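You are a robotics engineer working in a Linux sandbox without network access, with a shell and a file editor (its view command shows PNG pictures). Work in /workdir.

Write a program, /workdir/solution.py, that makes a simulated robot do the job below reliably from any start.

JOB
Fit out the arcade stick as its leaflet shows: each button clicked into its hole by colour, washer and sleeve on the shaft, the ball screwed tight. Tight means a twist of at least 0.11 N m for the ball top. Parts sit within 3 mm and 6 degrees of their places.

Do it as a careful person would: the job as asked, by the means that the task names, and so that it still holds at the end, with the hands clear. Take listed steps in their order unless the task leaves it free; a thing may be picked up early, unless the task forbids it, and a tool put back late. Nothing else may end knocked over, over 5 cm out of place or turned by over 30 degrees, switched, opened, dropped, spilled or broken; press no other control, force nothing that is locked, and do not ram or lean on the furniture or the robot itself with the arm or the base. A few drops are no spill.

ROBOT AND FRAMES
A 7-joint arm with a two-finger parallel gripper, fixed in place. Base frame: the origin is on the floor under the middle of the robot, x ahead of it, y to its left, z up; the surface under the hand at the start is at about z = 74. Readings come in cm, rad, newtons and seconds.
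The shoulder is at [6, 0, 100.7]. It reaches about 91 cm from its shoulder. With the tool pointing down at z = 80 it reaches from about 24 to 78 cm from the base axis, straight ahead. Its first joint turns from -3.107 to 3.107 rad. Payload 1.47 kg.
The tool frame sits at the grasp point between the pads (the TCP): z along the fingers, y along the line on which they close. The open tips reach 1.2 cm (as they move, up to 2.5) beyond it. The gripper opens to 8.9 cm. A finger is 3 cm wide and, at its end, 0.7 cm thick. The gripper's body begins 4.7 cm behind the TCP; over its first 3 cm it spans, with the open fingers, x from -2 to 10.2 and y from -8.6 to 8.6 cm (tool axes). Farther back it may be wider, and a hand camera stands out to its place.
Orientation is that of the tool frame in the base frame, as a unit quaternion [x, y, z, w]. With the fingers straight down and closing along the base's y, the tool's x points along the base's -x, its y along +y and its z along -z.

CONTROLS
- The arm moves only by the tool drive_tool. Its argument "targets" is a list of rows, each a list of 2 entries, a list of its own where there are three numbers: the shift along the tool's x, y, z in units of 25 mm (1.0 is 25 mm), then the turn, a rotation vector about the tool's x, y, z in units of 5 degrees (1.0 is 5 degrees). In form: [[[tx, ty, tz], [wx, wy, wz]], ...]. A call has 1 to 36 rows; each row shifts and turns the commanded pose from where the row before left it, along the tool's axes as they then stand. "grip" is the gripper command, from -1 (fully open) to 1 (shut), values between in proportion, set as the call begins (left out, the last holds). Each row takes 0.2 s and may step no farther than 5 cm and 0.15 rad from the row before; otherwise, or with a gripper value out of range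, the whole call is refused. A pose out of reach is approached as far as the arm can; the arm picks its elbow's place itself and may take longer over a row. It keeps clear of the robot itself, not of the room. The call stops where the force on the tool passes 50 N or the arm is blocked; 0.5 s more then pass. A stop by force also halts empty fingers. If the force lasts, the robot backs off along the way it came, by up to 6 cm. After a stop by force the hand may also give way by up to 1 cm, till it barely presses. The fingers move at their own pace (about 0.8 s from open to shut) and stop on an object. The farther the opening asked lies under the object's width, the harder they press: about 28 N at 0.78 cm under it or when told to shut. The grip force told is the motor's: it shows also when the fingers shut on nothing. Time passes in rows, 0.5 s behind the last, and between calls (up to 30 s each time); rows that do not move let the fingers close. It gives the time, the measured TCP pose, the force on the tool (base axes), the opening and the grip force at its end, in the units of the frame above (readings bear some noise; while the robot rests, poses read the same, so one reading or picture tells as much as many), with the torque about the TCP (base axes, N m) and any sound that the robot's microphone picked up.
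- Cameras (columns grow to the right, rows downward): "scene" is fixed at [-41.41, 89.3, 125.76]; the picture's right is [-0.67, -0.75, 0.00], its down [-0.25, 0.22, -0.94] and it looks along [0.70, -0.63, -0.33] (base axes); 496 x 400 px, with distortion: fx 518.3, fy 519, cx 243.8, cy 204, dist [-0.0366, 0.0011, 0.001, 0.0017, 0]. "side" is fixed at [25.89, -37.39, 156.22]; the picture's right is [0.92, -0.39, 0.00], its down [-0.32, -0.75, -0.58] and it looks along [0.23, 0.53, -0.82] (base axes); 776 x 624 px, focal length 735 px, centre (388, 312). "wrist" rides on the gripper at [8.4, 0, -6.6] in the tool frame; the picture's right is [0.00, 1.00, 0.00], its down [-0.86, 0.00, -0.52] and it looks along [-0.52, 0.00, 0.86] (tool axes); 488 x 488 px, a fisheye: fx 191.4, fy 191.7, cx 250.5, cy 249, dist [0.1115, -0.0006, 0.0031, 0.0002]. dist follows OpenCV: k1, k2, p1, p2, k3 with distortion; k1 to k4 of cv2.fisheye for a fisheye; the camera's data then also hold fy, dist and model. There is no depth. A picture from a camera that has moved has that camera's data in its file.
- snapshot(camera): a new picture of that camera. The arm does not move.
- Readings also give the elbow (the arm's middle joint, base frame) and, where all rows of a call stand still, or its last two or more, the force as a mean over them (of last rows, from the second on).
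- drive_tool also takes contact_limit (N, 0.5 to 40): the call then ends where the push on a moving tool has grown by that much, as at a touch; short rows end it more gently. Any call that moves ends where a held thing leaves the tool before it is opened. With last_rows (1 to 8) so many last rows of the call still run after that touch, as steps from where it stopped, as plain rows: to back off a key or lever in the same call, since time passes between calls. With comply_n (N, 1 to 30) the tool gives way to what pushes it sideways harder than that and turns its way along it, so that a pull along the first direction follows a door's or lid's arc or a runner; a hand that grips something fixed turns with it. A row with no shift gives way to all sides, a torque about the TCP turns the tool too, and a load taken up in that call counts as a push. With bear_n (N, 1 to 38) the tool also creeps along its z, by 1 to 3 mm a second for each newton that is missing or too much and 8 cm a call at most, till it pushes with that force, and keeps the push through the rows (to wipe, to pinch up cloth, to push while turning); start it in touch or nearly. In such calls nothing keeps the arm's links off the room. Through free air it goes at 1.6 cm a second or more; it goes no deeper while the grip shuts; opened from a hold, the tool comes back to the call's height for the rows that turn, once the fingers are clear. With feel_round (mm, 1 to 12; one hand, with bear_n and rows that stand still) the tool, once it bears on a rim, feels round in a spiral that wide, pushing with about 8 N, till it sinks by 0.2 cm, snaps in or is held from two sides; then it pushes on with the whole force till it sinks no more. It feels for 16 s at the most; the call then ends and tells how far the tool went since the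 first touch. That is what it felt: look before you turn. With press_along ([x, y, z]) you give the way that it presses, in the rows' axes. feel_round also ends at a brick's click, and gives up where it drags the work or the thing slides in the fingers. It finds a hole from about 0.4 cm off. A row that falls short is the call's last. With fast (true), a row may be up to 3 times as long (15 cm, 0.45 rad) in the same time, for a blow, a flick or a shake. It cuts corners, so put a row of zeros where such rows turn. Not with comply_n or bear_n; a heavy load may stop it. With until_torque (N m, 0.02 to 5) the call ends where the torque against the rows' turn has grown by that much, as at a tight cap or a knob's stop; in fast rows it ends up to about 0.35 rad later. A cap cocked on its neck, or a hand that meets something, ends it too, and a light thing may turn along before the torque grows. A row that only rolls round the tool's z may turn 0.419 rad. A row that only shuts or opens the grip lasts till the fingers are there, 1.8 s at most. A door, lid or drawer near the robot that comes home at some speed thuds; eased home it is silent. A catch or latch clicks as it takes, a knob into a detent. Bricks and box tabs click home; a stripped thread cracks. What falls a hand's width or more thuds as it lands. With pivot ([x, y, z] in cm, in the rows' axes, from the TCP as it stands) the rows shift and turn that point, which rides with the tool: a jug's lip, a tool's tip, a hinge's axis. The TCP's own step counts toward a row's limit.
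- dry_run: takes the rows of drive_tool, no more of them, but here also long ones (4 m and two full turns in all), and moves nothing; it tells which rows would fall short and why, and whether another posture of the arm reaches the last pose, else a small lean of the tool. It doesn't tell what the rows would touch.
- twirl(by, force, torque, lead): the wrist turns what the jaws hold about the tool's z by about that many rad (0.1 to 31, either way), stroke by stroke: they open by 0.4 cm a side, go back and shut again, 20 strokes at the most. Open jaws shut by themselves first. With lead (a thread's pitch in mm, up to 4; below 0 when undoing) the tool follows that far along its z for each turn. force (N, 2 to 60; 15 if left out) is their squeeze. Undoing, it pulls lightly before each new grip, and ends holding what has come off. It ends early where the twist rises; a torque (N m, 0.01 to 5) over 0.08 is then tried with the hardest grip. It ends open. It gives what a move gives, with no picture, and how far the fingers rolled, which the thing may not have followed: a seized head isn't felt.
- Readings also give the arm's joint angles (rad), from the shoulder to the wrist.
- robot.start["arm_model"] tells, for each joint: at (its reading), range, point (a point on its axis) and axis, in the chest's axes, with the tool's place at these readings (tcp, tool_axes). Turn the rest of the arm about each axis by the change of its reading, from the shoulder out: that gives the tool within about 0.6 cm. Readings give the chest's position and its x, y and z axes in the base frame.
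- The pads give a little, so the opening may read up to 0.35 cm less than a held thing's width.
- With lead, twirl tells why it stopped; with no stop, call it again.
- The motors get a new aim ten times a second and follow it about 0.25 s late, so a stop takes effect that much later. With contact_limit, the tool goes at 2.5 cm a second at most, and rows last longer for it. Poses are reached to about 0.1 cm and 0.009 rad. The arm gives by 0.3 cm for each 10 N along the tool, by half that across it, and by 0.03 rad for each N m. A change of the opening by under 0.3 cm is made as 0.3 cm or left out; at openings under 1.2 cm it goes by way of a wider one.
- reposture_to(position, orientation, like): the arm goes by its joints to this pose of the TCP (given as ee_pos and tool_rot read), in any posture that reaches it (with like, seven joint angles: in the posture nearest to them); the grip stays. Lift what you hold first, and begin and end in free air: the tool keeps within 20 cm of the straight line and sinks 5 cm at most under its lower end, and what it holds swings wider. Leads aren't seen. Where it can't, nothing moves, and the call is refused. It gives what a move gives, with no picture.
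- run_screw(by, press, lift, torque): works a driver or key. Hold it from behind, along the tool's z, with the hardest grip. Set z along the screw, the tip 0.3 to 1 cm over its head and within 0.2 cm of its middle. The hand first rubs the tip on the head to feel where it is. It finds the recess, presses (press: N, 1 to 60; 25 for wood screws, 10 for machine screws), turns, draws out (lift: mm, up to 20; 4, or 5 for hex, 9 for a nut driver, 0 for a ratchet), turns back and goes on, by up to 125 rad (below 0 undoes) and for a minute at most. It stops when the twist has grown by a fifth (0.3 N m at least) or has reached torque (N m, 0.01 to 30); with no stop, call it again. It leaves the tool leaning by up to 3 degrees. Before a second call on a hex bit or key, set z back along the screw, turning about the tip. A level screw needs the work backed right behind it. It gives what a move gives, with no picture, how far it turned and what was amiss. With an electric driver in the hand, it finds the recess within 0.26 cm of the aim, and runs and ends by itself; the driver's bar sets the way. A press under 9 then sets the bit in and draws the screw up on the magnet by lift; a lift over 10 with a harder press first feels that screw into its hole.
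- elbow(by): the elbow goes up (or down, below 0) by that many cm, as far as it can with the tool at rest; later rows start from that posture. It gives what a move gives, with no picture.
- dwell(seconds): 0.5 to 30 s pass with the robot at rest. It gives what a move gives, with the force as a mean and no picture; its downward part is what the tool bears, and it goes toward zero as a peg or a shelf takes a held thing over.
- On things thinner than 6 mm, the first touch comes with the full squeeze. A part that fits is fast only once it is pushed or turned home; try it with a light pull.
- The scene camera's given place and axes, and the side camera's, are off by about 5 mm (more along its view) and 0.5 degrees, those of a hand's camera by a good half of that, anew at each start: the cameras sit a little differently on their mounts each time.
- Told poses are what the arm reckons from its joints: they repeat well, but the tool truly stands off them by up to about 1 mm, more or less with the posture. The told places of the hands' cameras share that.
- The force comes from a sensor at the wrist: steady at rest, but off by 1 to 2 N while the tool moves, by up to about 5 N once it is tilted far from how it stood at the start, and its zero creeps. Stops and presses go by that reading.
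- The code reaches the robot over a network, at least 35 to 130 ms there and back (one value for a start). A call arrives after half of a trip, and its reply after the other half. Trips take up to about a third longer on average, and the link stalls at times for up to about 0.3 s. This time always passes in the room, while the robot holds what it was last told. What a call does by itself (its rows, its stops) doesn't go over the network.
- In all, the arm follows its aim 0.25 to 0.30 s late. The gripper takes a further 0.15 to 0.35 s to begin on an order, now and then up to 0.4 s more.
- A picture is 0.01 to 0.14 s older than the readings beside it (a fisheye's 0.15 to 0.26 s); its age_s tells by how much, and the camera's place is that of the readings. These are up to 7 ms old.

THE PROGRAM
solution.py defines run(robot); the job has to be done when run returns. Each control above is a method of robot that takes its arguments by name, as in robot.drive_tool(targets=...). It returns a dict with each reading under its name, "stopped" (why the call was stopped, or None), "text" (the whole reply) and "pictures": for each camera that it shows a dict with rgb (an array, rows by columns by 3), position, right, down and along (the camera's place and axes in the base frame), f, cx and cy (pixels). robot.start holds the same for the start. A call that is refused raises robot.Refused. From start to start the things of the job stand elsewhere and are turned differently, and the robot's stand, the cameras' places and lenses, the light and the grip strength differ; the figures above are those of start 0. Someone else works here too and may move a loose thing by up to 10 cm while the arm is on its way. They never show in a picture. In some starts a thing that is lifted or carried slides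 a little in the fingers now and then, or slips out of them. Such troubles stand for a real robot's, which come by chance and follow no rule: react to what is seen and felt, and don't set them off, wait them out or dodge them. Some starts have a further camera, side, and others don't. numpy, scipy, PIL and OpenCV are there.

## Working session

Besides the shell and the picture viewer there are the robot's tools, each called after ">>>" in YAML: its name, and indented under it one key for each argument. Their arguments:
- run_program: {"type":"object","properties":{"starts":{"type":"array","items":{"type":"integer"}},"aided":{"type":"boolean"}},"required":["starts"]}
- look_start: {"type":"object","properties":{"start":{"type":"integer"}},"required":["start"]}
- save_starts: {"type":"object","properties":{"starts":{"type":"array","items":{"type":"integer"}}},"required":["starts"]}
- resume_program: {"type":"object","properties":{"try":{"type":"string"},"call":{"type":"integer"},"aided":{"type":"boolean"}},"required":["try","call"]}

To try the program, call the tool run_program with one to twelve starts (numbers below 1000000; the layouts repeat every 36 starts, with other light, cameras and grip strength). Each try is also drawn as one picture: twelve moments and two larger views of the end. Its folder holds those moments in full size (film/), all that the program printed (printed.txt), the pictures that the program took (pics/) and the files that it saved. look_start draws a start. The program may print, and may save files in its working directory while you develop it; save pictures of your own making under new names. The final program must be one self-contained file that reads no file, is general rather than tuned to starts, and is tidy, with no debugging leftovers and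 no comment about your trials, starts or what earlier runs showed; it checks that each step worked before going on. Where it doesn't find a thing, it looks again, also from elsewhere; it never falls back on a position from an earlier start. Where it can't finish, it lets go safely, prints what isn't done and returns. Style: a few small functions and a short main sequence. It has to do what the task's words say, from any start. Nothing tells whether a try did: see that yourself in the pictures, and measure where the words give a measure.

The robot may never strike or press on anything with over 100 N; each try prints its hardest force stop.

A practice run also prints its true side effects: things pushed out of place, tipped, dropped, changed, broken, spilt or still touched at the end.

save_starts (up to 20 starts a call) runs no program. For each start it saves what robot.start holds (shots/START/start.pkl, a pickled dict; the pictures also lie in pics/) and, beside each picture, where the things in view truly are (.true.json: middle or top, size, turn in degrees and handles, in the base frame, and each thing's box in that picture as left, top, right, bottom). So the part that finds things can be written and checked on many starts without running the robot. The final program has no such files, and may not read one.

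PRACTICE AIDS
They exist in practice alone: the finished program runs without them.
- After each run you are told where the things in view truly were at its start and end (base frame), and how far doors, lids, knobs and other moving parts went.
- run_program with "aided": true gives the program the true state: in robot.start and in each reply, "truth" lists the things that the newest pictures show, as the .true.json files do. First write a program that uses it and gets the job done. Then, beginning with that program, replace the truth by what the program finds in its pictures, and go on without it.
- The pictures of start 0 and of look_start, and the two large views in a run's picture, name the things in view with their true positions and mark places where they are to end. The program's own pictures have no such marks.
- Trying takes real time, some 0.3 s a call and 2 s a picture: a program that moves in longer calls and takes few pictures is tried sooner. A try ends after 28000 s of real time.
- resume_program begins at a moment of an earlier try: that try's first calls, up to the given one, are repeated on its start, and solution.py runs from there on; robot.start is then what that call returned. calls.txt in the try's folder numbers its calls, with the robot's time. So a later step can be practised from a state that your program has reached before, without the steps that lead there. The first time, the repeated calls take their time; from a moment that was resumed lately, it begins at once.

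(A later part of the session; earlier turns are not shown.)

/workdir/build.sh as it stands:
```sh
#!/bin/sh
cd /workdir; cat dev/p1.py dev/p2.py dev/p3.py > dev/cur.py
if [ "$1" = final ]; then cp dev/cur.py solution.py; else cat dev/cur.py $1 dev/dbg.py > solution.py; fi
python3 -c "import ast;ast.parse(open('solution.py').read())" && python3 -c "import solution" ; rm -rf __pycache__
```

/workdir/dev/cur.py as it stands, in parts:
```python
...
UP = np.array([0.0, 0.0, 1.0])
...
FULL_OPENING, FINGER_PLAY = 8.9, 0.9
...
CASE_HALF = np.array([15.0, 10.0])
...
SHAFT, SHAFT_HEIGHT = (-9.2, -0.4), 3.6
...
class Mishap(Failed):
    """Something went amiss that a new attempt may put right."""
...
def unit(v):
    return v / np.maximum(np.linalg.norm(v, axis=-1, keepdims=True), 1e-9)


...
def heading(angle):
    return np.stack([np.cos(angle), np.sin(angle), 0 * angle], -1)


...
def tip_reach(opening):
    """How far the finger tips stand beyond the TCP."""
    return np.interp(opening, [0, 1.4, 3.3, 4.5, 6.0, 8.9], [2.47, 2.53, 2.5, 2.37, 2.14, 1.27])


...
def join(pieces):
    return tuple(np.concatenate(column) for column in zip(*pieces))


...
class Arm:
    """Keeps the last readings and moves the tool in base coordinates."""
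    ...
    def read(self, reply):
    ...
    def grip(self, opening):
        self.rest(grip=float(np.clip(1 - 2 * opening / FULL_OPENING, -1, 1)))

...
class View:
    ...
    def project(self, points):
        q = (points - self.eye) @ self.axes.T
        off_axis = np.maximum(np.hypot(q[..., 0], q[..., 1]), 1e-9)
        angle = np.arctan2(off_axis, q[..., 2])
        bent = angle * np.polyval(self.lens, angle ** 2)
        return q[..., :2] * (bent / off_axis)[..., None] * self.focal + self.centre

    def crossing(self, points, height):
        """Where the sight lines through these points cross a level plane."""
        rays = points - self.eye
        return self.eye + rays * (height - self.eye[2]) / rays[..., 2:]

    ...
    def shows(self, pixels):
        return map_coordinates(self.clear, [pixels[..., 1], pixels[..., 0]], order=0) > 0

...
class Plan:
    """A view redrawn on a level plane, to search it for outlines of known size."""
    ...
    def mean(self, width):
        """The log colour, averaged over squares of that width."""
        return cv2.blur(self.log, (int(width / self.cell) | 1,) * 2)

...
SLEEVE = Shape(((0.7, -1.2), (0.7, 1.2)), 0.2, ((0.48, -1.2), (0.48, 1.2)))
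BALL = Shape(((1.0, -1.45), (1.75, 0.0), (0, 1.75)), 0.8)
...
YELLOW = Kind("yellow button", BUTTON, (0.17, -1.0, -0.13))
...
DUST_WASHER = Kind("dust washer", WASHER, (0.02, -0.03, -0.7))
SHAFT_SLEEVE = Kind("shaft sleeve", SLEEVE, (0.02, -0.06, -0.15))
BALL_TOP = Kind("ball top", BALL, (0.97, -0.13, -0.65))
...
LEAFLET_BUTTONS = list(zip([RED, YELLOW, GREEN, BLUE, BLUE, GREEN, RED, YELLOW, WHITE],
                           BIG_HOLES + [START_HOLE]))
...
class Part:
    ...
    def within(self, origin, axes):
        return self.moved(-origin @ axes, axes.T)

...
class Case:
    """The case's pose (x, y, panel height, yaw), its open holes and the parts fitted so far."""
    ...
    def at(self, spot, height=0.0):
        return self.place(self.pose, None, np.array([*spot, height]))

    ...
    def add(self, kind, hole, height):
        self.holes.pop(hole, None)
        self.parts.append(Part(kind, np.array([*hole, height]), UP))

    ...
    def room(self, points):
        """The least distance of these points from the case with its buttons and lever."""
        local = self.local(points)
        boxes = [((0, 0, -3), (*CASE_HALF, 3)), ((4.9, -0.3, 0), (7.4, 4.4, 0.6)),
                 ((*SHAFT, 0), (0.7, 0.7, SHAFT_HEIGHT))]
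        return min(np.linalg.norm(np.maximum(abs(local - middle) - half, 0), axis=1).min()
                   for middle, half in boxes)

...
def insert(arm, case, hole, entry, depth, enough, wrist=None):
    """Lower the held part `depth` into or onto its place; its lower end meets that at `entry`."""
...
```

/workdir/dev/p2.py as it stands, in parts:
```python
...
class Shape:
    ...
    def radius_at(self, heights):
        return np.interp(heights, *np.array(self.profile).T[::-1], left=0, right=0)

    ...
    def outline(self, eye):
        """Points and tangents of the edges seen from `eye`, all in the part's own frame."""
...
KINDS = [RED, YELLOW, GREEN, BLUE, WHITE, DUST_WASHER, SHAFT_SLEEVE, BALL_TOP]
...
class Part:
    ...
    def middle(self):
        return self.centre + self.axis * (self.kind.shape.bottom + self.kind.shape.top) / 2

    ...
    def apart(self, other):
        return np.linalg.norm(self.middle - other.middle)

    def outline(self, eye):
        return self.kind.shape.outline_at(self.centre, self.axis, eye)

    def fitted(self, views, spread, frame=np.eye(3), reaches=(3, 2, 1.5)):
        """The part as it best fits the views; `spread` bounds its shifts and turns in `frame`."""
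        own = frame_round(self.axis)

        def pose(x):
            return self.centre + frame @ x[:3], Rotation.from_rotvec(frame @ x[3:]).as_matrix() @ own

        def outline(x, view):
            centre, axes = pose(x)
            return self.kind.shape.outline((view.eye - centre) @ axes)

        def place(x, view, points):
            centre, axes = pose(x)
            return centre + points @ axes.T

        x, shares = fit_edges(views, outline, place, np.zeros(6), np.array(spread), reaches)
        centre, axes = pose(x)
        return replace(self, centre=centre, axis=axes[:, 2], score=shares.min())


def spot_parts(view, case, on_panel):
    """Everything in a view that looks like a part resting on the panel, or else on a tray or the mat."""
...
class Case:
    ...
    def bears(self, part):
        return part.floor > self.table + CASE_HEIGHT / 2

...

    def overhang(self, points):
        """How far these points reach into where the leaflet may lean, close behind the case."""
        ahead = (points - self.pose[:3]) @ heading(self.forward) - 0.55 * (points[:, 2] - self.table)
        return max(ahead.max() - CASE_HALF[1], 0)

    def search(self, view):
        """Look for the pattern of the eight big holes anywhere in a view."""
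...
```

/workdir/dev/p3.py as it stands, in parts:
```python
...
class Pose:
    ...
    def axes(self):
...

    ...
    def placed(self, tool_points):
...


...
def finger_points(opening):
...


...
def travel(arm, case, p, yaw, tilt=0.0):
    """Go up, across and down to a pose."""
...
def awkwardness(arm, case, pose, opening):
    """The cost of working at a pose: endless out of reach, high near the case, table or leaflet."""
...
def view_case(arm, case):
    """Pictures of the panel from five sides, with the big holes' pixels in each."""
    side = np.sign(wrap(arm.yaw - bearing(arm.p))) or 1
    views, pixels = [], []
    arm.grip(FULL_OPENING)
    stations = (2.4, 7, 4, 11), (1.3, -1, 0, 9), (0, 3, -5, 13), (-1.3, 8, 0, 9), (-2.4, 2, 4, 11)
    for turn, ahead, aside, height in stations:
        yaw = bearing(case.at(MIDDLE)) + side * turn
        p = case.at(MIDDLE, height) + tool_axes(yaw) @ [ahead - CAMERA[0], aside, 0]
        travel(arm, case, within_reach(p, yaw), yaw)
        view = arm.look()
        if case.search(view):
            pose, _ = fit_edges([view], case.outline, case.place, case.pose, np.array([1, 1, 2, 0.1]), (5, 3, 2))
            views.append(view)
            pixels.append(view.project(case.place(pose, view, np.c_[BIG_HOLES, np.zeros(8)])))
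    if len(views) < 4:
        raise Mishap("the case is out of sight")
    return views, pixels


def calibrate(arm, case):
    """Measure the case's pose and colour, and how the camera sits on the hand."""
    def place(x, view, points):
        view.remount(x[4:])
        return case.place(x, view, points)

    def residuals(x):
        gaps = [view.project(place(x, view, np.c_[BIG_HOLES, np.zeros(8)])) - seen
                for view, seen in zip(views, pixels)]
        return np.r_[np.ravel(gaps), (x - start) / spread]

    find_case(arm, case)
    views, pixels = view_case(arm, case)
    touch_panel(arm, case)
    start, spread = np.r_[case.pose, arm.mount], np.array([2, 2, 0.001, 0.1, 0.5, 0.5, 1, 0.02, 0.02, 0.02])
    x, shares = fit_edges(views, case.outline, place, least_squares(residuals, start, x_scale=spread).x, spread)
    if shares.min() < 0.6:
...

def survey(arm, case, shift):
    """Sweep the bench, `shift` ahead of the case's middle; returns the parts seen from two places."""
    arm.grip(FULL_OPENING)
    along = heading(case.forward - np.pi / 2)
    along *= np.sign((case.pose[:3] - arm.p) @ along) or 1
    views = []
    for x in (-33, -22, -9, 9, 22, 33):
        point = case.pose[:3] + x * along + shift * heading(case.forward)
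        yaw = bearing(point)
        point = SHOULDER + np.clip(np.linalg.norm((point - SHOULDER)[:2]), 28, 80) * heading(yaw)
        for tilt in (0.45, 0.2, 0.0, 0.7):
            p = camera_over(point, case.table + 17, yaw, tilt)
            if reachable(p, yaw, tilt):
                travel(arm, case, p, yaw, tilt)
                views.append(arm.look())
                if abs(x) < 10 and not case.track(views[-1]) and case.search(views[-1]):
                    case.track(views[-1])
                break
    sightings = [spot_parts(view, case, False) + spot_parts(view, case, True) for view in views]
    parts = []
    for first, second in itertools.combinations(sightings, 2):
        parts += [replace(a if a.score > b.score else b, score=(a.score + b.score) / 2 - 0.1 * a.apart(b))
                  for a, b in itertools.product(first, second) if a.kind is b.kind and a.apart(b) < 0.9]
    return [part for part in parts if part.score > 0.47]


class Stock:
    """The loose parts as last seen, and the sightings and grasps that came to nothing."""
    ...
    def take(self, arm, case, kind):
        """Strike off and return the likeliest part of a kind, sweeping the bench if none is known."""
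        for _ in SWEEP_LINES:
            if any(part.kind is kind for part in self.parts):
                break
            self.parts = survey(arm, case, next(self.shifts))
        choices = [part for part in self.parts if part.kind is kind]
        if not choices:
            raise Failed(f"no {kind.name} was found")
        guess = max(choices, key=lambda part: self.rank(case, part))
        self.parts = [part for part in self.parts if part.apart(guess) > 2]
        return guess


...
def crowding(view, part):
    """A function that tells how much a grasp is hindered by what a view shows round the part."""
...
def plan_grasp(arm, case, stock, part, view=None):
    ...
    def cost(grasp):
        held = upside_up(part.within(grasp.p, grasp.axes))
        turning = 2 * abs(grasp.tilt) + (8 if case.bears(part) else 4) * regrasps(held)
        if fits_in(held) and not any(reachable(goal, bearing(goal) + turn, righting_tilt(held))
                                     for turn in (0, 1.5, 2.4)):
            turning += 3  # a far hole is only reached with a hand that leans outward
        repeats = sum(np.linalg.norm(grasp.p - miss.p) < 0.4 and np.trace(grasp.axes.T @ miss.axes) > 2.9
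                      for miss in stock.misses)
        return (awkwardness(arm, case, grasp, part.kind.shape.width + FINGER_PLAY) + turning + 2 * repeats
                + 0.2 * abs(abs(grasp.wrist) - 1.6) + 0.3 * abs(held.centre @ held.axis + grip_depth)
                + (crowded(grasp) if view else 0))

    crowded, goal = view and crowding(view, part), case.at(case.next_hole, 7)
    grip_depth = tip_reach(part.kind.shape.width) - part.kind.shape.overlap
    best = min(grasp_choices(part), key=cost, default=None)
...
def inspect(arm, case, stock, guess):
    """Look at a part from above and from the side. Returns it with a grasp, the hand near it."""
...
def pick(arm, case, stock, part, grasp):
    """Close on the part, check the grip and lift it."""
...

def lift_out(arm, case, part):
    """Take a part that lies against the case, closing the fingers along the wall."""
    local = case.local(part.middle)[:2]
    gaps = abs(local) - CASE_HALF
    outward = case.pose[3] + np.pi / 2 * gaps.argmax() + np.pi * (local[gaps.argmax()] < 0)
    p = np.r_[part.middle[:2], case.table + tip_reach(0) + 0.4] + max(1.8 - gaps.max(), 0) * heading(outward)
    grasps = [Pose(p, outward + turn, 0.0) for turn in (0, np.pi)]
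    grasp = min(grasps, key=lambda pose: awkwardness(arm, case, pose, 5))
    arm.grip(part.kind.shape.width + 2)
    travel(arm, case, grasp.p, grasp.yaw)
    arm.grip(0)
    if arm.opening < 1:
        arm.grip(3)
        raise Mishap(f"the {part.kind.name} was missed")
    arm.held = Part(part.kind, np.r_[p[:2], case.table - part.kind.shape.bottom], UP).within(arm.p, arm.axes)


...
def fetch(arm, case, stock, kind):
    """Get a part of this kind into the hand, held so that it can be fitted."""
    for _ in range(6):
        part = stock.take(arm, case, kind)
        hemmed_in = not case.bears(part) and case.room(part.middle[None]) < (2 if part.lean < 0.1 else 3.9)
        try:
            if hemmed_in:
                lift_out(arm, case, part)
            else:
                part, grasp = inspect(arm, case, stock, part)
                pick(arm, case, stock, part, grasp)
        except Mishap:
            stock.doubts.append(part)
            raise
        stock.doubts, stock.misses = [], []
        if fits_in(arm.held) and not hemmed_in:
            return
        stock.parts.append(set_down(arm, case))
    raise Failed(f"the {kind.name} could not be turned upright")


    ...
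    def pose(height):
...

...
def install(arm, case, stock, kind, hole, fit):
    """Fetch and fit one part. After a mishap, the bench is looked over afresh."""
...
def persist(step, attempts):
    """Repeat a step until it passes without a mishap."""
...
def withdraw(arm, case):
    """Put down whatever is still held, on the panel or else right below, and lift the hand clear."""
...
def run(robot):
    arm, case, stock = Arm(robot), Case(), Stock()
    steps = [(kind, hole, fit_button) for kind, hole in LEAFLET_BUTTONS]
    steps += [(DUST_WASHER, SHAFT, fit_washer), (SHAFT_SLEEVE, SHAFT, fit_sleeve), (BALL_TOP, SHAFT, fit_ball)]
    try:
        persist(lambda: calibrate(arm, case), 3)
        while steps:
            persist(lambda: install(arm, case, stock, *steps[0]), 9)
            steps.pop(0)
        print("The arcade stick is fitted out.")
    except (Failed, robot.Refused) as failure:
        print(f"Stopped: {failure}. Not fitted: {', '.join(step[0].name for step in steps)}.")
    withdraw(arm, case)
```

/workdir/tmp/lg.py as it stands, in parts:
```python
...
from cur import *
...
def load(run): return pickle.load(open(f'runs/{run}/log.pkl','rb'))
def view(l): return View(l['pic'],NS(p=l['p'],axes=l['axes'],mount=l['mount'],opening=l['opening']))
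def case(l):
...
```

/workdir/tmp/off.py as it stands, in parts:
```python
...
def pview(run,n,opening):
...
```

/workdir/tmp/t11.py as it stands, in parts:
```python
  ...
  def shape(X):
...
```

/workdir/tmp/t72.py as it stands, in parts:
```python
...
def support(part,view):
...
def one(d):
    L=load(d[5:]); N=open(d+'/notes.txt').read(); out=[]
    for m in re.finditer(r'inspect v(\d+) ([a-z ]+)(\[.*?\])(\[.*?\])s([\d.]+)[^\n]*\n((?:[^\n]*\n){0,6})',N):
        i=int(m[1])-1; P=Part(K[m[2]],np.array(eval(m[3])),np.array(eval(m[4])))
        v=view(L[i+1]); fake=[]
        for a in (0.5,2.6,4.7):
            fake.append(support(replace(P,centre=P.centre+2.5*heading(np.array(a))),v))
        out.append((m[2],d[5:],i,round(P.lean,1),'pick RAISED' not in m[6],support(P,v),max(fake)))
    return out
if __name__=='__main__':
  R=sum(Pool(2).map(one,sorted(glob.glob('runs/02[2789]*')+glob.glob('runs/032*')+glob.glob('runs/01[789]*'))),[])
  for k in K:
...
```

```bash
cd /workdir; cp -r dev dev_bak_036; python3 - <<'E'
import re
s=open('dev/p2.py').read()
s=s.replace('''    def fitted(self, views, spread, frame=np.eye(3), reaches=(3, 2, 1.5)):''','''    def support(self, view):
        """How well the edges in a view run along the part's outline: about 0 by chance, 1 at most."""
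        points, tangents = self.outline(view.eye)
        shown = view.shows(view.project(points))
        if shown.sum() < 10:
            return 0.0
        flat, ahead = (view.crossing(p[shown], self.middle[2]) for p in (points, points + 0.01 * tangents))
        match = Plan(view, self.middle, 3, 0.06).match(flat - self.middle, unit(ahead - flat))
        return match[47:54, 47:54].max()

    def fitted(self, views, spread, frame=np.eye(3), reaches=(3, 2, 1.5)):''')
s=s.replace('''    def overhang(self, points):''','''    def fouling(self, points):
        """How far these points reach sideways into the shaft or the fitted parts."""
        local = self.local(points)
        studs = [(part.centre[:2], part.kind.shape.radius_at(local[:, 2] - part.centre[2] - 0.1))
                 for part in self.parts] + [(SHAFT, 0.6 * (local[:, 2] < SHAFT_HEIGHT))]
        return max(np.max(1.15 * radii - np.linalg.norm(local[:, :2] - spot, axis=1), initial=0)
                   for spot, radii in studs)

    def overhang(self, points):''')
open('dev/p2.py','w').write(s)
E
./build.sh; cat > tmp/t75.py <<'E'
from off import *
import glob,re,time
from multiprocessing import Pool
K={k.name:k for k in KINDS}
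def cands(V,c):
    sightings=[spot_parts(v,c,False)+spot_parts(v,c,True) for v in V]; parts=[]
    for first,second in itertools.combinations(sightings,2):
        parts+=[replace(a if a.score>b.score else b,score=(a.score+b.score)/2-0.1*a.apart(b)) for a,b in itertools.product(first,second) if a.kind is b.kind and a.apart(b)<0.9]
    out=[]
    for p in parts:
        if p.score>.42:
            near=sorted(V,key=lambda v:np.linalg.norm(v.eye-p.middle))[:3]
            out.append((p.kind.name,p.middle,p.axis,p.score,[p.support(v) for v in near],c.overhang(p.middle[None]),c.bears(p)))
    return out
def one(d):
    L=load(d[5:]); N=open(d+'/notes.txt').read(); out=[]
    lines=N.splitlines()
    for n,l in enumerate(lines):
        m=re.search(r'survey v(\d+)',l)
        if not m: continue
        i=int(m[1]); idx=[j for j in range(i-5,i+1) if 'survey' in L[j]['tag']]
        c=case(L[i]); V=[view(L[j]) for j in idx]
        # parts picked after this survey and before the next
        T=[]; last=None; fresh=True
        for k in lines[n+1:]:
            if 'survey v' in k: break
            mm=re.search(r'inspect v(\d+) ([a-z ]+)(\[.*?\])(\[.*?\])',k)
            if mm: last=Part(K[mm[2]],np.array(eval(mm[3])),np.array(eval(mm[4])))
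            if ' pick v' in k and last and fresh: T.append((last.kind.name,last.middle,last.axis))
            if ' set_down v' in k: fresh=False
            if ' fetch v' in k: fresh=True
        out.append((d[5:],i,T,cands(V,c)))
    return out
if __name__=='__main__':
    R=sum(Pool(2).map(one,sorted(glob.glob('runs/02[789]*')+glob.glob('runs/032*')+glob.glob('runs/019*')),1),[])
    pickle.dump(R,open('tmp/r75.pkl','wb')); print(len(R))
E
cd /workdir; time python3 -c "
import sys; sys.path.insert(0,'tmp'); exec(open('tmp/t75.py').read())"
```

```text
Still running in the background as job /tmp/bash_jobs.1000/3d0fb89eef99 (pid 9900).
```

```bash
cd /workdir; python3 - <<'E'
s=open('dev/p3.py').read()
def rep(a,b):
    global s
    assert s.count(a)==1,(s.count(a),a)
    s=s.replace(a,b)
rep('''        repeats = sum(np.linalg.norm(grasp.p - miss.p) < 0.4 and np.trace(grasp.axes.T @ miss.axes) > 2.9
                      for miss in stock.misses)
        return (awkwardness(arm, case, grasp, part.kind.shape.width + FINGER_PLAY) + turning + 2 * repeats
                + 0.2 * abs(abs(grasp.wrist) - 1.6) + 0.3 * abs(held.centre @ held.axis + grip_depth)
                + (crowded(grasp) if view else 0))

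    crowded, goal = view and crowding(view, part), case.at(case.next_hole, 7)
''','''        repeats = sum(np.linalg.norm(grasp.p - miss.p) < 1.5 and np.trace(grasp.axes.T @ miss.axes) > 2.9
                      for miss in stock.misses)
        return (awkwardness(arm, case, grasp, opening) + 40 * case.fouling(grasp.placed(finger_points(opening)))
                + (crowded(grasp) if view else 0) + turning + 5 * repeats
                + 0.2 * abs(abs(grasp.wrist) - 1.6) + 0.3 * abs(held.centre @ held.axis + grip_depth))

    crowded, goal = view and crowding(view, part), case.at(case.next_hole, 7)
    opening = part.kind.shape.width + FINGER_PLAY
''')
rep('''def lift_out(arm, case, part):
    """Take a part that lies against the case, closing the fingers along the wall."""
    local = case.local(part.middle)[:2]
    gaps = abs(local) - CASE_HALF
    outward = case.pose[3] + np.pi / 2 * gaps.argmax() + np.pi * (local[gaps.argmax()] < 0)
    p = np.r_[part.middle[:2], case.table + tip_reach(0) + 0.4] + max(1.8 - gaps.max(), 0) * heading(outward)
    grasps = [Pose(p, outward + turn, 0.0) for turn in (0, np.pi)]
    grasp = min(grasps, key=lambda pose: awkwardness(arm, case, pose, 5))
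    arm.grip(part.kind.shape.width + 2)
    travel(arm, case, grasp.p, grasp.yaw)
    arm.grip(0)
    if arm.opening < 1:
        arm.grip(3)
        raise Mishap(f"the {part.kind.name} was missed")
    arm.held = Part(part.kind, np.r_[p[:2], case.table - part.kind.shape.bottom], UP).within(arm.p, arm.axes)
''','''def along_wall(case, part):
    """Where the finger tips go, and at what yaw, to close on a part along the case's wall."""
    local = case.local(part.middle)[:2]
    gaps = abs(local) - CASE_HALF
    outward = case.pose[3] + np.pi / 2 * gaps.argmax() + np.pi * (local[gaps.argmax()] < 0)
    return np.r_[part.middle[:2], case.table + 0.4] + max(1.8 - gaps.max(), 0) * heading(outward), outward


def by_its_ends(part):
    """The same for a lying sleeve, taken so high that the tips clear rims and buttons."""
    return part.centre + 0.2 * UP, np.arctan2(part.axis[1], part.axis[0]) + np.pi / 2


def lift_out(arm, case, stock, part, tips, yaw):
    """Take a hemmed-in part just as it comes, to put it down where there is room."""
    grasps = [Pose(tips + tip_reach(0) * UP, yaw + turn, 0.0) for turn in (0, np.pi)]
    grasp = min(grasps, key=lambda pose: awkwardness(arm, case, pose, 5))
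    stock.misses.append(grasp)
    arm.grip(part.kind.shape.width + 2)
    travel(arm, case, grasp.p, grasp.yaw)
    arm.grip(0)
    if arm.opening < 1:
        arm.grip(3)
        raise Mishap(f"the {part.kind.name} was missed")
    arm.held = Part(part.kind, np.r_[tips[:2], part.floor - part.kind.shape.bottom], UP).within(arm.p, arm.axes)
''')
rep('''        try:
            if hemmed_in:
                lift_out(arm, case, part)
            else:
                part, grasp = inspect(arm, case, stock, part)
                pick(arm, case, stock, part, grasp)
        except Mishap:''','''        try:
            if hemmed_in:
                lift_out(arm, case, stock, part, *along_wall(case, part))
            else:
                part, grasp = inspect(arm, case, stock, part)
                hemmed_in = kind is SHAFT_SLEEVE and part.lean > 1 and len(stock.misses) % 2 == 1
                if hemmed_in:
                    lift_out(arm, case, stock, part, *by_its_ends(part))
                else:
                    pick(arm, case, stock, part, grasp)
        except Mishap:''')
open('dev/p3.py','w').write(s)
E
cat /tmp/bash_jobs.1000/3d0fb89eef99/stdout /tmp/bash_jobs.1000/3d0fb89eef99/stderr
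```

```text
(no output)
```

```bash
cd /workdir; ps aux | grep python | head; cat /tmp/bash_jobs.1000/3d0fb89eef99/stdout /tmp/bash_jobs.1000/3d0fb89eef99/stderr; grep -c "survey v" runs/02[789]*/notes.txt runs/032*/notes.txt runs/019*/notes.txt | awk -F: '{s+=$2} END {print s}'
```

```text
agent    10265  0.0  0.0   4320  2656 ?        S    05:18   0:00 grep python
170
```

```bash
cd /workdir; cat > tmp/t76.py <<'E'
import pickle,numpy as np,collections
R=pickle.load(open('tmp/r75.pkl','rb'))
def ev(f,name):
    rows=collections.defaultdict(list)
    for d,i,T,C in R:
        if not T: continue
        for k in {t[0] for t in T}:
            tr=[t for t in T if t[0]==k]
            cs=[c for c in C if c[0]==k]
            for t in tr:
                good=[f(c) for c in cs if np.linalg.norm(c[1]-t[1])<1.2]
                complete = len(T)>=11 or k.split()[0] in ('white','dust','shaft','ball')
                bad=[f(c) for c in cs if all(np.linalg.norm(c[1]-u[1])>2 for u in tr)] if complete else []
                rows[k,t[2][2]<.95].append((max(good,default=0),max(bad,default=0),d,i))
    print(name)
    for k,r in sorted(rows.items()):
        a=np.array([x[:2] for x in r]); g=a[a[:,0]>0]
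        if len(g): print('  ',k,len(r),'unseen',(a[:,0]==0).sum(),'true',np.quantile(g[:,0],[0,.1,.5]).round(2),'false',np.quantile(g[:,1],[.5,.9,1]).round(2),'margin',np.quantile(g[:,0]-g[:,1],[0,.1,.5]).round(2))
ev(lambda c:c[3],'old')
ev(lambda c:(c[3]+sum(sorted(c[4])[1:]))/3,'best two')
E
python3 tmp/t76.py
```

```text
old
   ('ball top', np.False_) 52 unseen 0 true [0.5  0.77 0.95] false [0.86 0.9  0.91] margin [-0.35 -0.04  0.08]
   ('blue button', np.False_) 64 unseen 0 true [0.5  0.71 0.92] false [0. 0. 0.] margin [0.5  0.71 0.92]
   ('blue button', np.True_) 1 unseen 0 true [0.7 0.7 0.7] false [0. 0. 0.] margin [0.7 0.7 0.7]
   ('dust washer', np.False_) 30 unseen 0 true [0.87 0.89 0.9 ] false [0.44 0.46 0.49] margin [0.4  0.44 0.46]
   ('green button', np.False_) 63 unseen 0 true [0.66 0.8  0.93] false [0. 0. 0.] margin [0.66 0.8  0.93]
   ('green button', np.True_) 2 unseen 0 true [0.63 0.63 0.64] false [0. 0. 0.] margin [0.63 0.63 0.64]
   ('red button', np.False_) 62 unseen 0 true [0.82 0.91 0.94] false [0.   0.89 0.92] margin [-0.04  0.04  0.94]
   ('shaft sleeve', np.False_) 32 unseen 0 true [0.66 0.87 0.92] false [0.53 0.57 0.7 ] margin [0.08 0.34 0.39]
   ('shaft sleeve', np.True_) 2 unseen 0 true [0.68 0.69 0.72] false [0.52 0.53 0.53] margin [0.19 0.19 0.21]
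   ('white button', np.False_) 33 unseen 0 true [0.48 0.65 0.73] false [0.49 0.55 0.58] margin [0.04 0.14 0.23]
   ('yellow button', np.False_) 61 unseen 4 true [0.64 0.77 0.91] false [0. 0. 0.] margin [0.64 0.77 0.91]
   ('yellow button', np.True_) 4 unseen 1 true [0.72 0.76 0.93] false [0. 0. 0.] margin [0.72 0.76 0.93]
best two
   ('ball top', np.False_) 52 unseen 0 true [0.74 0.88 0.96] false [0.92 0.94 0.95] margin [-0.13 -0.04  0.04]
   ('blue button', np.False_) 64 unseen 0 true [0.77 0.85 0.94] false [0. 0. 0.] margin [0.77 0.85 0.94]
   ('blue button', np.True_) 1 unseen 0 true [0.77 0.77 0.77] false [0. 0. 0.] margin [0.77 0.77 0.77]
   ('dust washer', np.False_) 30 unseen 0 true [0.87 0.88 0.9 ] false [0.44 0.46 0.55] margin [0.33 0.44 0.46]
   ('green button', np.False_) 63 unseen 0 true [0.84 0.86 0.95] false [0. 0. 0.] margin [0.84 0.86 0.95]
   ('green button', np.True_) 2 unseen 0 true [0.6  0.61 0.62] false [0. 0. 0.] margin [0.6  0.61 0.62]
   ('red button', np.False_) 62 unseen 0 true [0.87 0.93 0.96] false [0.   0.93 0.95] margin [-0.01  0.02  0.95]
   ('shaft sleeve', np.False_) 32 unseen 0 true [0.7  0.83 0.86] false [0.41 0.5  0.53] margin [0.28 0.34 0.44]
   ('shaft sleeve', np.True_) 2 unseen 0 true [0.62 0.64 0.71] false [0.43 0.44 0.44] margin [0.2  0.22 0.29]
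   ('white button', np.False_) 33 unseen 0 true [0.6  0.67 0.73] false [0.36 0.42 0.44] margin [0.23 0.31 0.37]
   ('yellow button', np.False_) 61 unseen 4 true [0.68 0.86 0.92] false [0. 0. 0.] margin [0.68 0.86 0.92]
   ('yellow button', np.True_) 4 unseen 1 true [0.73 0.77 0.91] false [0. 0. 0.] margin [0.73 0.77 0.91]
```

```bash
cd /workdir; cat >> tmp/t76.py <<'E'
print()
def conf(f):
    m=[];b=[]
    for d,i,T,C in R:
        if len(T)<11: continue
        at=lambda k,t:max([f(c) for c in C if c[0]==k and np.linalg.norm(c[1]-t[1])<1.5],default=0)
        for t in T:
            if t[0]=='red button': m.append(at('red button',t)-at('ball top',t))
            if t[0]=='ball top': b.append(at('ball top',t)-at('red button',t))
    print('red own margin',np.sort(m)[:6].round(3),np.median(m).round(2),len(m),'ball own margin',np.sort(b)[:6].round(3),np.median(b).round(2),len(b))
conf(lambda c:c[3]); conf(lambda c:(c[3]+sum(sorted(c[4])[1:]))/3); conf(lambda c:(c[3]+sum(sorted(c[4])[1:])/2)/2);conf(lambda c:(c[3]+sum(c[4]))/4)
f=lambda c:(c[3]+sum(sorted(c[4])[1:])/2)/2
ev(f,'half')
F=[(round(float(f(c)),2),round(c[5]),c[0]) for d,i,T,C in R for c in C if c[5]>0 and all(np.linalg.norm(c[1]-t[1])>2 for t in T) and len(T)>=11]
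print(sorted(F)[-12:])
E
python3 tmp/t76.py | sed -n '27,$p'
```

```text
red own margin [0.001 0.029 0.03  0.03  0.031 0.035] 0.09 19 ball own margin [0.053 0.055 0.06  0.068 0.075 0.077] 0.08 10
red own margin [0.004 0.007 0.008 0.01  0.011 0.025] 0.03 19 ball own margin [0.025 0.031 0.041 0.041 0.044 0.051] 0.05 10
red own margin [0.009 0.012 0.012 0.014 0.015 0.03 ] 0.05 19 ball own margin [0.036 0.038 0.048 0.05  0.058 0.059] 0.06 10
red own margin [0.006 0.007 0.008 0.009 0.017 0.023] 0.03 19 ball own margin [0.046 0.061 0.063 0.063 0.068 0.07 ] 0.07 10
half
   ('ball top', np.False_) 52 unseen 0 true [0.68 0.85 0.95] false [0.91 0.93 0.94] margin [-0.16 -0.03  0.05]
   ('blue button', np.False_) 64 unseen 0 true [0.69 0.81 0.93] false [0. 0. 0.] margin [0.69 0.81 0.93]
   ('blue button', np.True_) 1 unseen 0 true [0.75 0.75 0.75] false [0. 0. 0.] margin [0.75 0.75 0.75]
   ('dust washer', np.False_) 30 unseen 0 true [0.87 0.88 0.9 ] false [0.44 0.47 0.52] margin [0.36 0.43 0.46]
   ('green button', np.False_) 63 unseen 0 true [0.8  0.84 0.95] false [0. 0. 0.] margin [0.8  0.84 0.95]
   ('green button', np.True_) 2 unseen 0 true [0.61 0.61 0.62] false [0. 0. 0.] margin [0.61 0.61 0.62]
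   ('red button', np.False_) 62 unseen 0 true [0.88 0.93 0.95] false [0.   0.92 0.94] margin [-0.01  0.02  0.95]
   ('shaft sleeve', np.False_) 32 unseen 0 true [0.69 0.85 0.88] false [0.43 0.51 0.54] margin [0.24 0.35 0.44]
   ('shaft sleeve', np.True_) 2 unseen 0 true [0.63 0.65 0.72] false [0.44 0.45 0.45] margin [0.2  0.21 0.27]
   ('white button', np.False_) 33 unseen 0 true [0.61 0.67 0.73] false [0.39 0.43 0.44] margin [0.22 0.27 0.33]
   ('yellow button', np.False_) 61 unseen 4 true [0.67 0.84 0.91] false [0. 0. 0.] margin [0.67 0.84 0.91]
   ('yellow button', np.True_) 4 unseen 1 true [0.73 0.76 0.91] false [0. 0. 0.] margin [0.73 0.76 0.91]
[(0.39, 4, 'white button'), (0.39, 4, 'white button'), (0.39, 11, 'shaft sleeve'), (0.39, 13, 'white button'), (0.4, 9, 'white button'), (0.41, 3, 'shaft sleeve'), (0.41, 10, 'shaft sleeve'), (0.41, 12, 'white button'), (0.42, 12, 'white button'), (0.43, 5, 'shaft sleeve'), (0.43, 12, 'shaft sleeve'), (0.44, 4, 'white button')]
```

```bash
cd /workdir; python3 - <<'E'
s=open('dev/p3.py').read()
def rep(a,b):
    global s
    assert s.count(a)==1,(s.count(a),a)
    s=s.replace(a,b)
rep('''def survey(arm, case, shift):
    """Sweep the bench, `shift` ahead of the case's middle; returns the parts seen from two places."""
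''','''def sweep(arm, case, shift):
    """Views of the bench along a line that runs `shift` ahead of the case's middle."""
''')
rep('''                break
    sightings = [spot_parts(view, case, False) + spot_parts(view, case, True) for view in views]
    parts = []
    for first, second in itertools.combinations(sightings, 2):
        parts += [replace(a if a.score > b.score else b, score=(a.score + b.score) / 2 - 0.1 * a.apart(b))
                  for a, b in itertools.product(first, second) if a.kind is b.kind and a.apart(b) < 0.9]
    return [part for part in parts if part.score > 0.47]
''','''                break
    return views


def survey(views, case):
    """The parts that are seen in two views; near the leaflet, with its drawings, they have to be seen well."""
    def borne_out(part):
        nearest = sorted(views, key=lambda view: np.linalg.norm(view.eye - part.middle))[:3]
        support = np.mean(sorted(part.support(view) for view in nearest)[-2:])
        return replace(part, score=(part.score + support) / 2)

    sightings = [spot_parts(view, case, False) + spot_parts(view, case, True) for view in views]
    pairs = []
    for first, second in itertools.combinations(sightings, 2):
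        pairs += [replace(a if a.score > b.score else b, score=(a.score + b.score) / 2 - 0.1 * a.apart(b))
                  for a, b in itertools.product(first, second) if a.kind is b.kind and a.apart(b) < 0.9]
    parts = [borne_out(part) for part in pairs if part.score > 0.43]
    return [part for part in parts if part.score > 0.45 + 0.01 * case.overhang(part.middle[None])]
''')
rep("self.parts = survey(arm, case, next(self.shifts))","self.parts = survey(sweep(arm, case, next(self.shifts)), case)")
open('dev/p3.py','w').write(s)
E
./build.sh; cat > tmp/t77.py <<'E'
from off import *
import glob,re,cur
from multiprocessing import Pool
K={k.name:k for k in KINDS}
def feats(part,V):
    standing = abs(part.axis[2]) > 0.95
    lean = 0.001 if part.kind.shape in (BALL, SLEEVE) else 0.2
    free = part.fitted(V, [0.5, 0.5, 0.5, lean, lean, 0.001 if standing else 0.3])
    rise, sway = abs(free.centre[2] - part.centre[2]), abs(free.lean - part.lean)
    return free,(part.score,free.score,rise,sway,free.support(V[0]),free.support(V[1]),part.lean<.1)
def one(d):
    L=load(d[5:]); N=open(d+'/notes.txt').read(); out=[]
    for n,m in enumerate(re.finditer(r'inspect v(\d+) ([a-z ]+)(\[.*?\])(\[.*?\])s([\d.]+)[^\n]*\n((?:[^\n]*\n){0,6})',N)):
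        i=int(m[1])-1; P=Part(K[m[2]],np.array(eval(m[3])),np.array(eval(m[4])))
        if 'pick RAISED' in m[6] or ' pick v' not in m[6]: continue
        if P.lean<.1 and m[2].split()[0] in ('yellow','green','blue','red','dust') and n%6: continue
        if d.endswith('028_start38') and i==16: P=Part(YELLOW,np.array((55.6,-17.4,76.45)),UP)
        if d.endswith('028_start38') and i==22: P=Part(YELLOW,np.array((41.32,11.75,81.85)),UP)
        c=case(L[i]); V=[view(L[i]),view(L[i+1])]
        R=[p for p in spot_parts(V[0],c,P.centre[2]>79) if p.apart(P)<1.7]; rows=[]
        for p in R:
            f,x=feats(p,V); dot=f.axis@P.axis
            rows.append((p.kind is P.kind and f.apart(P)<.7 and (abs(dot) if P.kind is SHAFT_SLEEVE else dot)>.9,p.kind.name,x))
        out.append((m[2],d[5:],i,round(P.lean,1),rows))
    return out
if __name__=='__main__':
    R=sum(Pool(2).map(one,sorted(glob.glob('runs/02[789]*')+glob.glob('runs/032*')+glob.glob('runs/01[89]*')),1),[])
    pickle.dump(R,open('tmp/r77.pkl','wb')); print(len(R))
E
cd /workdir; time python3 -c "
import sys; sys.path.insert(0,'tmp'); exec(open('tmp/t77.py').read())"
cat > tmp/t78.py <<'E'
import pickle,numpy as np,collections
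R=pickle.load(open('tmp/r77.pkl','rb'))
def ev(f,name):
    rows=collections.defaultdict(list)
    for k,d,i,lean,r in R:
        g=[f(x[2]) for x in r if x[0]]; b=[f(x[2]) for x in r if not x[0]]
        k=k if k.split()[0] in('white','shaft','ball','dust') else 'button'
        if g: rows[k,'up' if lean<.2 else 'inv' if lean>2.9 else 'lying' if lean>1.25 else 'lean'].append((max(g),max(b,default=0),d,i))
    print(name)
    for k,r in sorted(rows.items()):
        a=np.array([x[:2] for x in r]); m=a[:,0]-a[:,1]
        print('  ',k,len(r),'true',np.quantile(a[:,0],[0,.1,.5]).round(2),'margin',np.quantile(m,[0,.1,.5]).round(2),r[m.argmin()][2:])
ev(lambda x:.35*x[0]+.65*x[1]-.125*x[2]-.1*x[3]+.05*x[6],'old')
ev(lambda x:(x[0]+x[1]+x[5])/3-.125*x[2]-.1*x[3]+.05*x[6],'thirds')
ev(lambda x:.25*x[0]+.4*x[1]+.35*x[5]-.125*x[2]-.1*x[3]+.05*x[6],'b')
print(sorted((round(max(x[2][5] for x in r if x[0]),2),k,d,i) for k,d,i,l,r in R if any(x[0] for x in r))[:8])
E
python3 tmp/t78.py
```

```text
243
old
   ('ball top', 'up') 53 true [0.79 0.86 0.95] margin [0.12 0.17 0.35] ('027_start8', 42)
   ('button', 'inv') 5 true [0.56 0.56 0.6 ] margin [-0.41 -0.41 -0.38] ('018_start16', 194)
   ('button', 'lean') 4 true [0.51 0.53 0.64] margin [-0.47 -0.32  0.08] ('019_start17', 37)
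   ('button', 'lying') 30 true [0.47 0.61 0.75] margin [-0.55  0.06  0.19] ('018_start16', 200)
   ('button', 'up') 73 true [0.83 0.87 0.9 ] margin [0.07 0.11 0.14] ('029_start46', 12)
   ('dust washer', 'up') 5 true [0.91 0.91 0.95] margin [0.46 0.47 0.59] ('027_start12', 12)
   ('shaft sleeve', 'lying') 4 true [0.59 0.6  0.64] margin [0.14 0.16 0.4 ] ('027_start21', 28)
   ('shaft sleeve', 'up') 32 true [0.75 0.83 0.91] margin [0.28 0.4  0.72] ('028_start37', 61)
   ('white button', 'up') 33 true [0.7  0.75 0.86] margin [0.16 0.2  0.28] ('028_start27', 44)
thirds
   ('ball top', 'up') 53 true [0.89 0.93 0.97] margin [0.11 0.16 0.28] ('027_start8', 42)
   ('button', 'inv') 5 true [0.56 0.56 0.63] margin [-0.34 -0.34 -0.29] ('019_start22', 36)
   ('button', 'lean') 4 true [0.58 0.59 0.6 ] margin [-0.37 -0.28 -0.01] ('019_start17', 37)
   ('button', 'lying') 30 true [0.45 0.6  0.72] margin [-0.57 -0.02  0.17] ('019_start17', 96)
   ('button', 'up') 73 true [0.84 0.91 0.93] margin [0.07 0.07 0.11] ('029_start46', 12)
   ('dust washer', 'up') 5 true [0.9  0.9  0.95] margin [0.51 0.51 0.62] ('027_start12', 12)
   ('shaft sleeve', 'lying') 4 true [0.68 0.68 0.69] margin [0.28 0.3  0.52] ('027_start8', 27)
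   ('shaft sleeve', 'up') 32 true [0.79 0.81 0.91] margin [0.33 0.41 0.75] ('028_start37', 61)
   ('white button', 'up') 33 true [0.65 0.71 0.8 ] margin [0.19 0.2  0.27] ('029_start69', 53)
b
   ('ball top', 'up') 53 true [0.87 0.91 0.97] margin [0.11 0.16 0.28] ('027_start3', 133)
   ('button', 'inv') 5 true [0.53 0.54 0.61] margin [-0.36 -0.35 -0.31] ('019_start22', 36)
   ('button', 'lean') 4 true [0.58 0.58 0.59] margin [-0.39 -0.29  0.  ] ('019_start17', 37)
   ('button', 'lying') 30 true [0.44 0.61 0.72] margin [-0.58 -0.    0.19] ('019_start17', 96)
   ('button', 'up') 73 true [0.83 0.89 0.91] margin [0.07 0.08 0.12] ('029_start46', 12)
   ('dust washer', 'up') 5 true [0.91 0.91 0.95] margin [0.51 0.52 0.63] ('027_start12', 12)
   ('shaft sleeve', 'lying') 4 true [0.66 0.66 0.68] margin [0.26 0.28 0.5 ] ('027_start8', 27)
   ('shaft sleeve', 'up') 32 true [0.76 0.79 0.9 ] margin [0.3  0.4  0.74] ('028_start37', 61)
   ('white button', 'up') 33 true [0.63 0.69 0.79] margin [0.19 0.2  0.26] ('029_start69', 53)
[(np.float32(0.39), 'blue button', '018_start22', 72), (np.float32(0.4), 'yellow button', '019_start17', 96), (np.float32(0.45), 'yellow button', '019_start17', 90), (np.float32(0.46), 'white button', '028_start34', 64), (np.float32(0.48), 'yellow button', '028_start38', 28), (np.float32(0.49), 'red button', '018_start16', 184), (np.float32(0.49), 'white button', '029_start39', 52), (np.float32(0.5), 'white button', '028_start37', 52)]
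real	2m38.539s
user	5m9.260s
sys	0m2.732s
```

```bash
cd /workdir; cat > tmp/t79.py <<'E'
from off import *
import glob,re
from multiprocessing import Pool
from t77 import feats
K={k.name:k for k in KINDS}
def one(d):
    L=load(d[5:]); N=open(d+'/notes.txt').read(); out=[]
    for n,m in enumerate(re.finditer(r'inspect v(\d+) ([a-z ]+)(\[.*?\])(\[.*?\])s([\d.]+)[^\n]*\n((?:[^\n]*\n){0,6})',N)):
        i=int(m[1])-1; P=Part(K[m[2]],np.array(eval(m[3])),np.array(eval(m[4])),.95)
        if m[2].split()[0] in ('yellow','green','blue','red','dust') and n%4: continue
        for a,r in ((0.5,1.5),(2.6,3),(4.7,5)):
            v=view(L[i+1]); v.eye=v.eye+r*heading(np.array(a)); f,x=feats(P,[view(L[i]),v])
            out.append((m[2],r,.35*x[0]+.65*x[1]-.125*x[2]-.1*x[3],x[5]))
    return out
if __name__=='__main__':
    R=sum(Pool(2).map(one,sorted(glob.glob('runs/029*')),1),[])
    for k in K:
        a=np.array([x[2:] for x in R if x[0]==k])
        if len(a): print(k,len(a),'pass old',(a[:,0]>.5).mean().round(2),'new .3',((a[:,0]>.5)&(a[:,1]>.3)).mean().round(2),'.37',((a[:,0]>.5)&(a[:,1]>.37)).mean().round(2))
    V=[pview('036_start117',n,2.3) for n in (428,433)]
    print(feats(Part(SHAFT_SLEEVE,np.array([52.39,36.79,75.54]),UP,.96),V)[1])
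E
time python3 -c "
import sys; sys.path.insert(0,'tmp'); exec(open('tmp/t79.py').read())"
```

```text
red button 36 pass old 0.5 new .3 0.03 .37 0.03
blue button 36 pass old 0.53 new .3 0.08 .37 0.03
white button 36 pass old 0.44 new .3 0.03 .37 0.0
shaft sleeve 39 pass old 0.51 new .3 0.08 .37 0.05
ball top 39 pass old 0.67 new .3 0.13 .37 0.03
(0.96, np.float64(0.36363636363636365), np.float64(0.40697006226019994), np.float64(4.106564023867488e-05), np.float32(0.7964724), np.float32(0.028795183), np.True_)
real	0m4.586s
user	0m8.330s
sys	0m0.360s
```

```bash
cd /workdir; python3 - <<'E'
s=open('dev/p3.py').read()
def rep(a,b):
    global s
    assert s.count(a)==1,(s.count(a),a)
    s=s.replace(a,b)
rep('''    rise, sway = abs(free.centre[2] - part.centre[2]), abs(free.lean - part.lean)
''','''    if free.support(views[-1]) < 0.33:  # moved since the first view, or never there
        return replace(part, score=0.0)
    rise, sway = abs(free.centre[2] - part.centre[2]), abs(free.lean - part.lean)
''')
rep("*steps[0]), 9)","*steps[0]), 12)")
open('dev/p3.py','w').write(s)
E
cat > dev/e15.py <<'E'

CAL={143:([24.126770600142464, 56.994489991744494, 79.75999072620664, -0.8032499993573131], [0.33458773986061685, 0.1293750029745954, 1.1182396557761478, -0.0027074576738642165, -0.0016670967596620514, 0.0008521473335198433], [5.187251091003418, 5.149850368499756, 5.067659854888916], 8),
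117:([43.78824044485928, 10.814203782733541, 79.73999570873858, -1.508263794819771], [0.12146673480104475, 0.2788372867009348, 0.05876378509115091, 0.006750283632633776, 0.000630627258329296, -0.007472955557561267], [5.166219711303711, 5.124331474304199, 5.091982841491699], 10)}
def run(robot):
    arm, case, stock = Arm(robot), Case(), Stock()
    pose, mount, colour, n = CAL[143 if robot.start['time_s'] < 480 else 117]
    case.pose, arm.mount, case.colour = np.array(pose), np.array(mount), np.array(colour)
    steps = [(kind, hole, fit_button) for kind, hole in LEAFLET_BUTTONS]
    steps += [(DUST_WASHER, SHAFT, fit_washer), (SHAFT_SLEEVE, SHAFT, fit_sleeve), (BALL_TOP, SHAFT, fit_ball)]
    for kind, hole, _ in steps[:n]: case.add(kind, hole, 0.08)
    steps = steps[n:]; stock.spilt = n == 8
    try:
        while steps:
            persist(lambda: install(arm, case, stock, *steps[0]), 12)
            steps.pop(0)
        print("The arcade stick is fitted out.")
    except (Failed, robot.Refused) as failure:
        print(f"Stopped: {failure}. Not fitted: {', '.join(step[0].name for step in steps)}.")
    withdraw(arm, case)
E
./build.sh dev/e15.py; sed -n '319,323p' runs/036_start143/calls.txt; sed -n '394,399p' runs/036_start117/calls.txt
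```

```text
319 486.9 s drive_tool
320 487.0 s snapshot
321 488.7 s drive_tool
322 493.1 s drive_tool
323 494.0 s drive_tool
394 527.0 s drive_tool
395 528.6 s drive_tool
396 529.8 s drive_tool
397 533.2 s drive_tool
398 533.9 s drive_tool
399 534.0 s snapshot
```

```bash
cd /workdir; sed -i "s/< 480 else/< 510 else/" dev/e15.py; ./build.sh dev/e15.py
```

```text
(no output)
```

>>> resume_program:
  try: "036_start143"
  call: 321

```text
start 143: the program ran to its end; ended at 925 s after 195 calls; force stops 0; side effects: none; picture: runs/039_start143/film.png
truly, at the start (base frame, cm): arcade stick case middle [24.1, 57.0, 78.7], turned -46.0 degrees; dust washer middle [5.1, 71.6, 75.3], turned -45.0 degrees; shaft sleeve middle [14.4, 74.7, 75.6], turned -90.0 degrees; red arcade button middle [44.4, 32.5, 75.8], turned -42.0 degrees; yellow arcade button middle [30.8, 27.5, 75.8], turned -42.0 degrees; green arcade button middle [40.1, 27.7, 75.8], turned -42.0 degrees; blue arcade button middle [43.5, 41.8, 75.8], turned -42.0 degrees; blue arcade button middle [35.9, 23.0, 75.8], turned -42.0 degrees; green arcade button middle [39.3, 37.0, 75.8], turned -42.0 degrees; red arcade button middle [35.0, 32.3, 75.8], turned -42.0 degrees; yellow arcade button middle [48.6, 37.3, 75.8], turned -42.0 degrees; small white button middle [-4.0, 62.5, 75.8], turned -45.0 degrees; ball top middle [0.4, 66.9, 76.0], turned -45.0 degrees; lever tray middle [2.8, 69.3, 74.6], turned -45.0 degrees
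truly, at the end (base frame, cm): arcade stick case middle [24.1, 57.0, 78.7], turned -46.0 degrees; dust washer middle [17.4, 63.2, 79.9], turned -56.0 degrees; shaft sleeve middle [17.4, 63.3, 81.2], turned -60.0 degrees; red arcade button middle [24.3, 58.2, 79.3], turned -8.0 degrees; yellow arcade button middle [27.9, 56.5, 79.3], turned -17.0 degrees; green arcade button middle [25.0, 53.7, 79.3], turned -13.0 degrees; blue arcade button middle [32.8, 50.6, 79.3], turned -25.0 degrees; blue arcade button middle [21.4, 55.4, 79.3], turned -5.0 degrees; green arcade button middle [30.5, 53.7, 79.3], turned -21.0 degrees; red arcade button middle [27.7, 51.0, 79.3], turned -19.0 degrees; yellow arcade button middle [29.9, 47.8, 79.3], turned -18.0 degrees; small white button middle [28.0, 63.3, 79.3], turned 55.0 degrees; ball top middle [17.4, 63.3, 84.1], turned -62.0 degrees; lever tray middle [2.8, 69.3, 74.6], turned -45.0 degrees; leaflet middle [48.8, 67.5, 87.3], turned -37.0 degrees; duster middle [17.5, 89.3, 76.1], its own corners [[17.9, 84.4, 74.1], [26.3, 85.4, 74.1], [17.6, 82.1, 74.1], [19.8, 96.6, 74.1]], 18% lying open
The arcade stick is fitted out.
```

>>> resume_program:
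  try: "036_start117"
  call: 398

```text
start 117: the program ran to its end; ended at 940 s after 164 calls; force stops 0; side effects: none; picture: runs/040_start117/film.png
truly, at the start (base frame, cm): arcade stick case middle [43.8, 10.9, 78.7], turned -86.0 degrees; dust washer middle [44.2, 37.0, 75.3], turned -90.0 degrees; shaft sleeve middle [52.5, 36.8, 75.6], turned -111.0 degrees; red arcade button middle [43.9, -18.6, 75.8], turned -86.0 degrees; yellow arcade button middle [30.6, -12.7, 75.8], turned -86.0 degrees; green arcade button middle [37.5, -19.0, 75.8], turned -86.0 degrees; blue arcade button middle [49.8, -11.4, 75.8], turned -86.0 degrees; blue arcade button middle [31.1, -19.5, 75.8], turned -86.0 degrees; green arcade button middle [43.4, -11.8, 75.8], turned -86.0 degrees; red arcade button middle [37.0, -12.2, 75.8], turned -86.0 degrees; yellow arcade button middle [50.3, -18.1, 75.8], turned -86.0 degrees; small white button middle [31.4, 37.0, 75.8], turned -90.0 degrees; ball top middle [37.6, 37.0, 76.0], turned -90.0 degrees; button tray middle [40.4, -15.4, 74.5], turned -86.0 degrees; leaflet middle [69.4, -3.5, 87.3], turned -91.0 degrees
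truly, at the end (base frame, cm): arcade stick case middle [43.8, 10.8, 78.7], turned -86.0 degrees; dust washer middle [42.7, 20.0, 79.9], turned -109.0 degrees; shaft sleeve middle [42.8, 20.0, 81.2], turned -94.0 degrees; red arcade button middle [44.7, 11.7, 79.3], turned -42.0 degrees; yellow arcade button middle [42.3, 0.1, 79.3], turned -56.0 degrees; green arcade button middle [42.4, 7.7, 79.3], turned -44.0 degrees; blue arcade button middle [46.3, 0.4, 79.3], turned -68.0 degrees; blue arcade button middle [40.7, 11.4, 79.3], turned -30.0 degrees; green arcade button middle [46.6, 4.2, 79.3], turned -61.0 degrees; red arcade button middle [42.6, 3.9, 79.3], turned -58.0 degrees; yellow arcade button middle [46.4, 8.0, 79.3], turned -51.0 degrees; small white button middle [50.9, 13.1, 79.3], turned -132.0 degrees; ball top middle [42.8, 20.0, 84.1], turned 128.0 degrees; lever tray middle [41.0, 37.0, 74.6], turned -90.0 degrees; leaflet middle [69.4, -3.5, 87.3], turned -91.0 degrees; duster middle [65.5, 40.8, 76.1], its own corners [[62.3, 37.1, 74.1], [69.0, 31.8, 74.1], [60.4, 35.6, 74.1], [72.3, 44.4, 74.1]], 18% lying open
Trying again: something is in the way to the shaft sleeve.
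Trying again: the shaft sleeve is not there at a closer look.
The arcade stick is fitted out.
```

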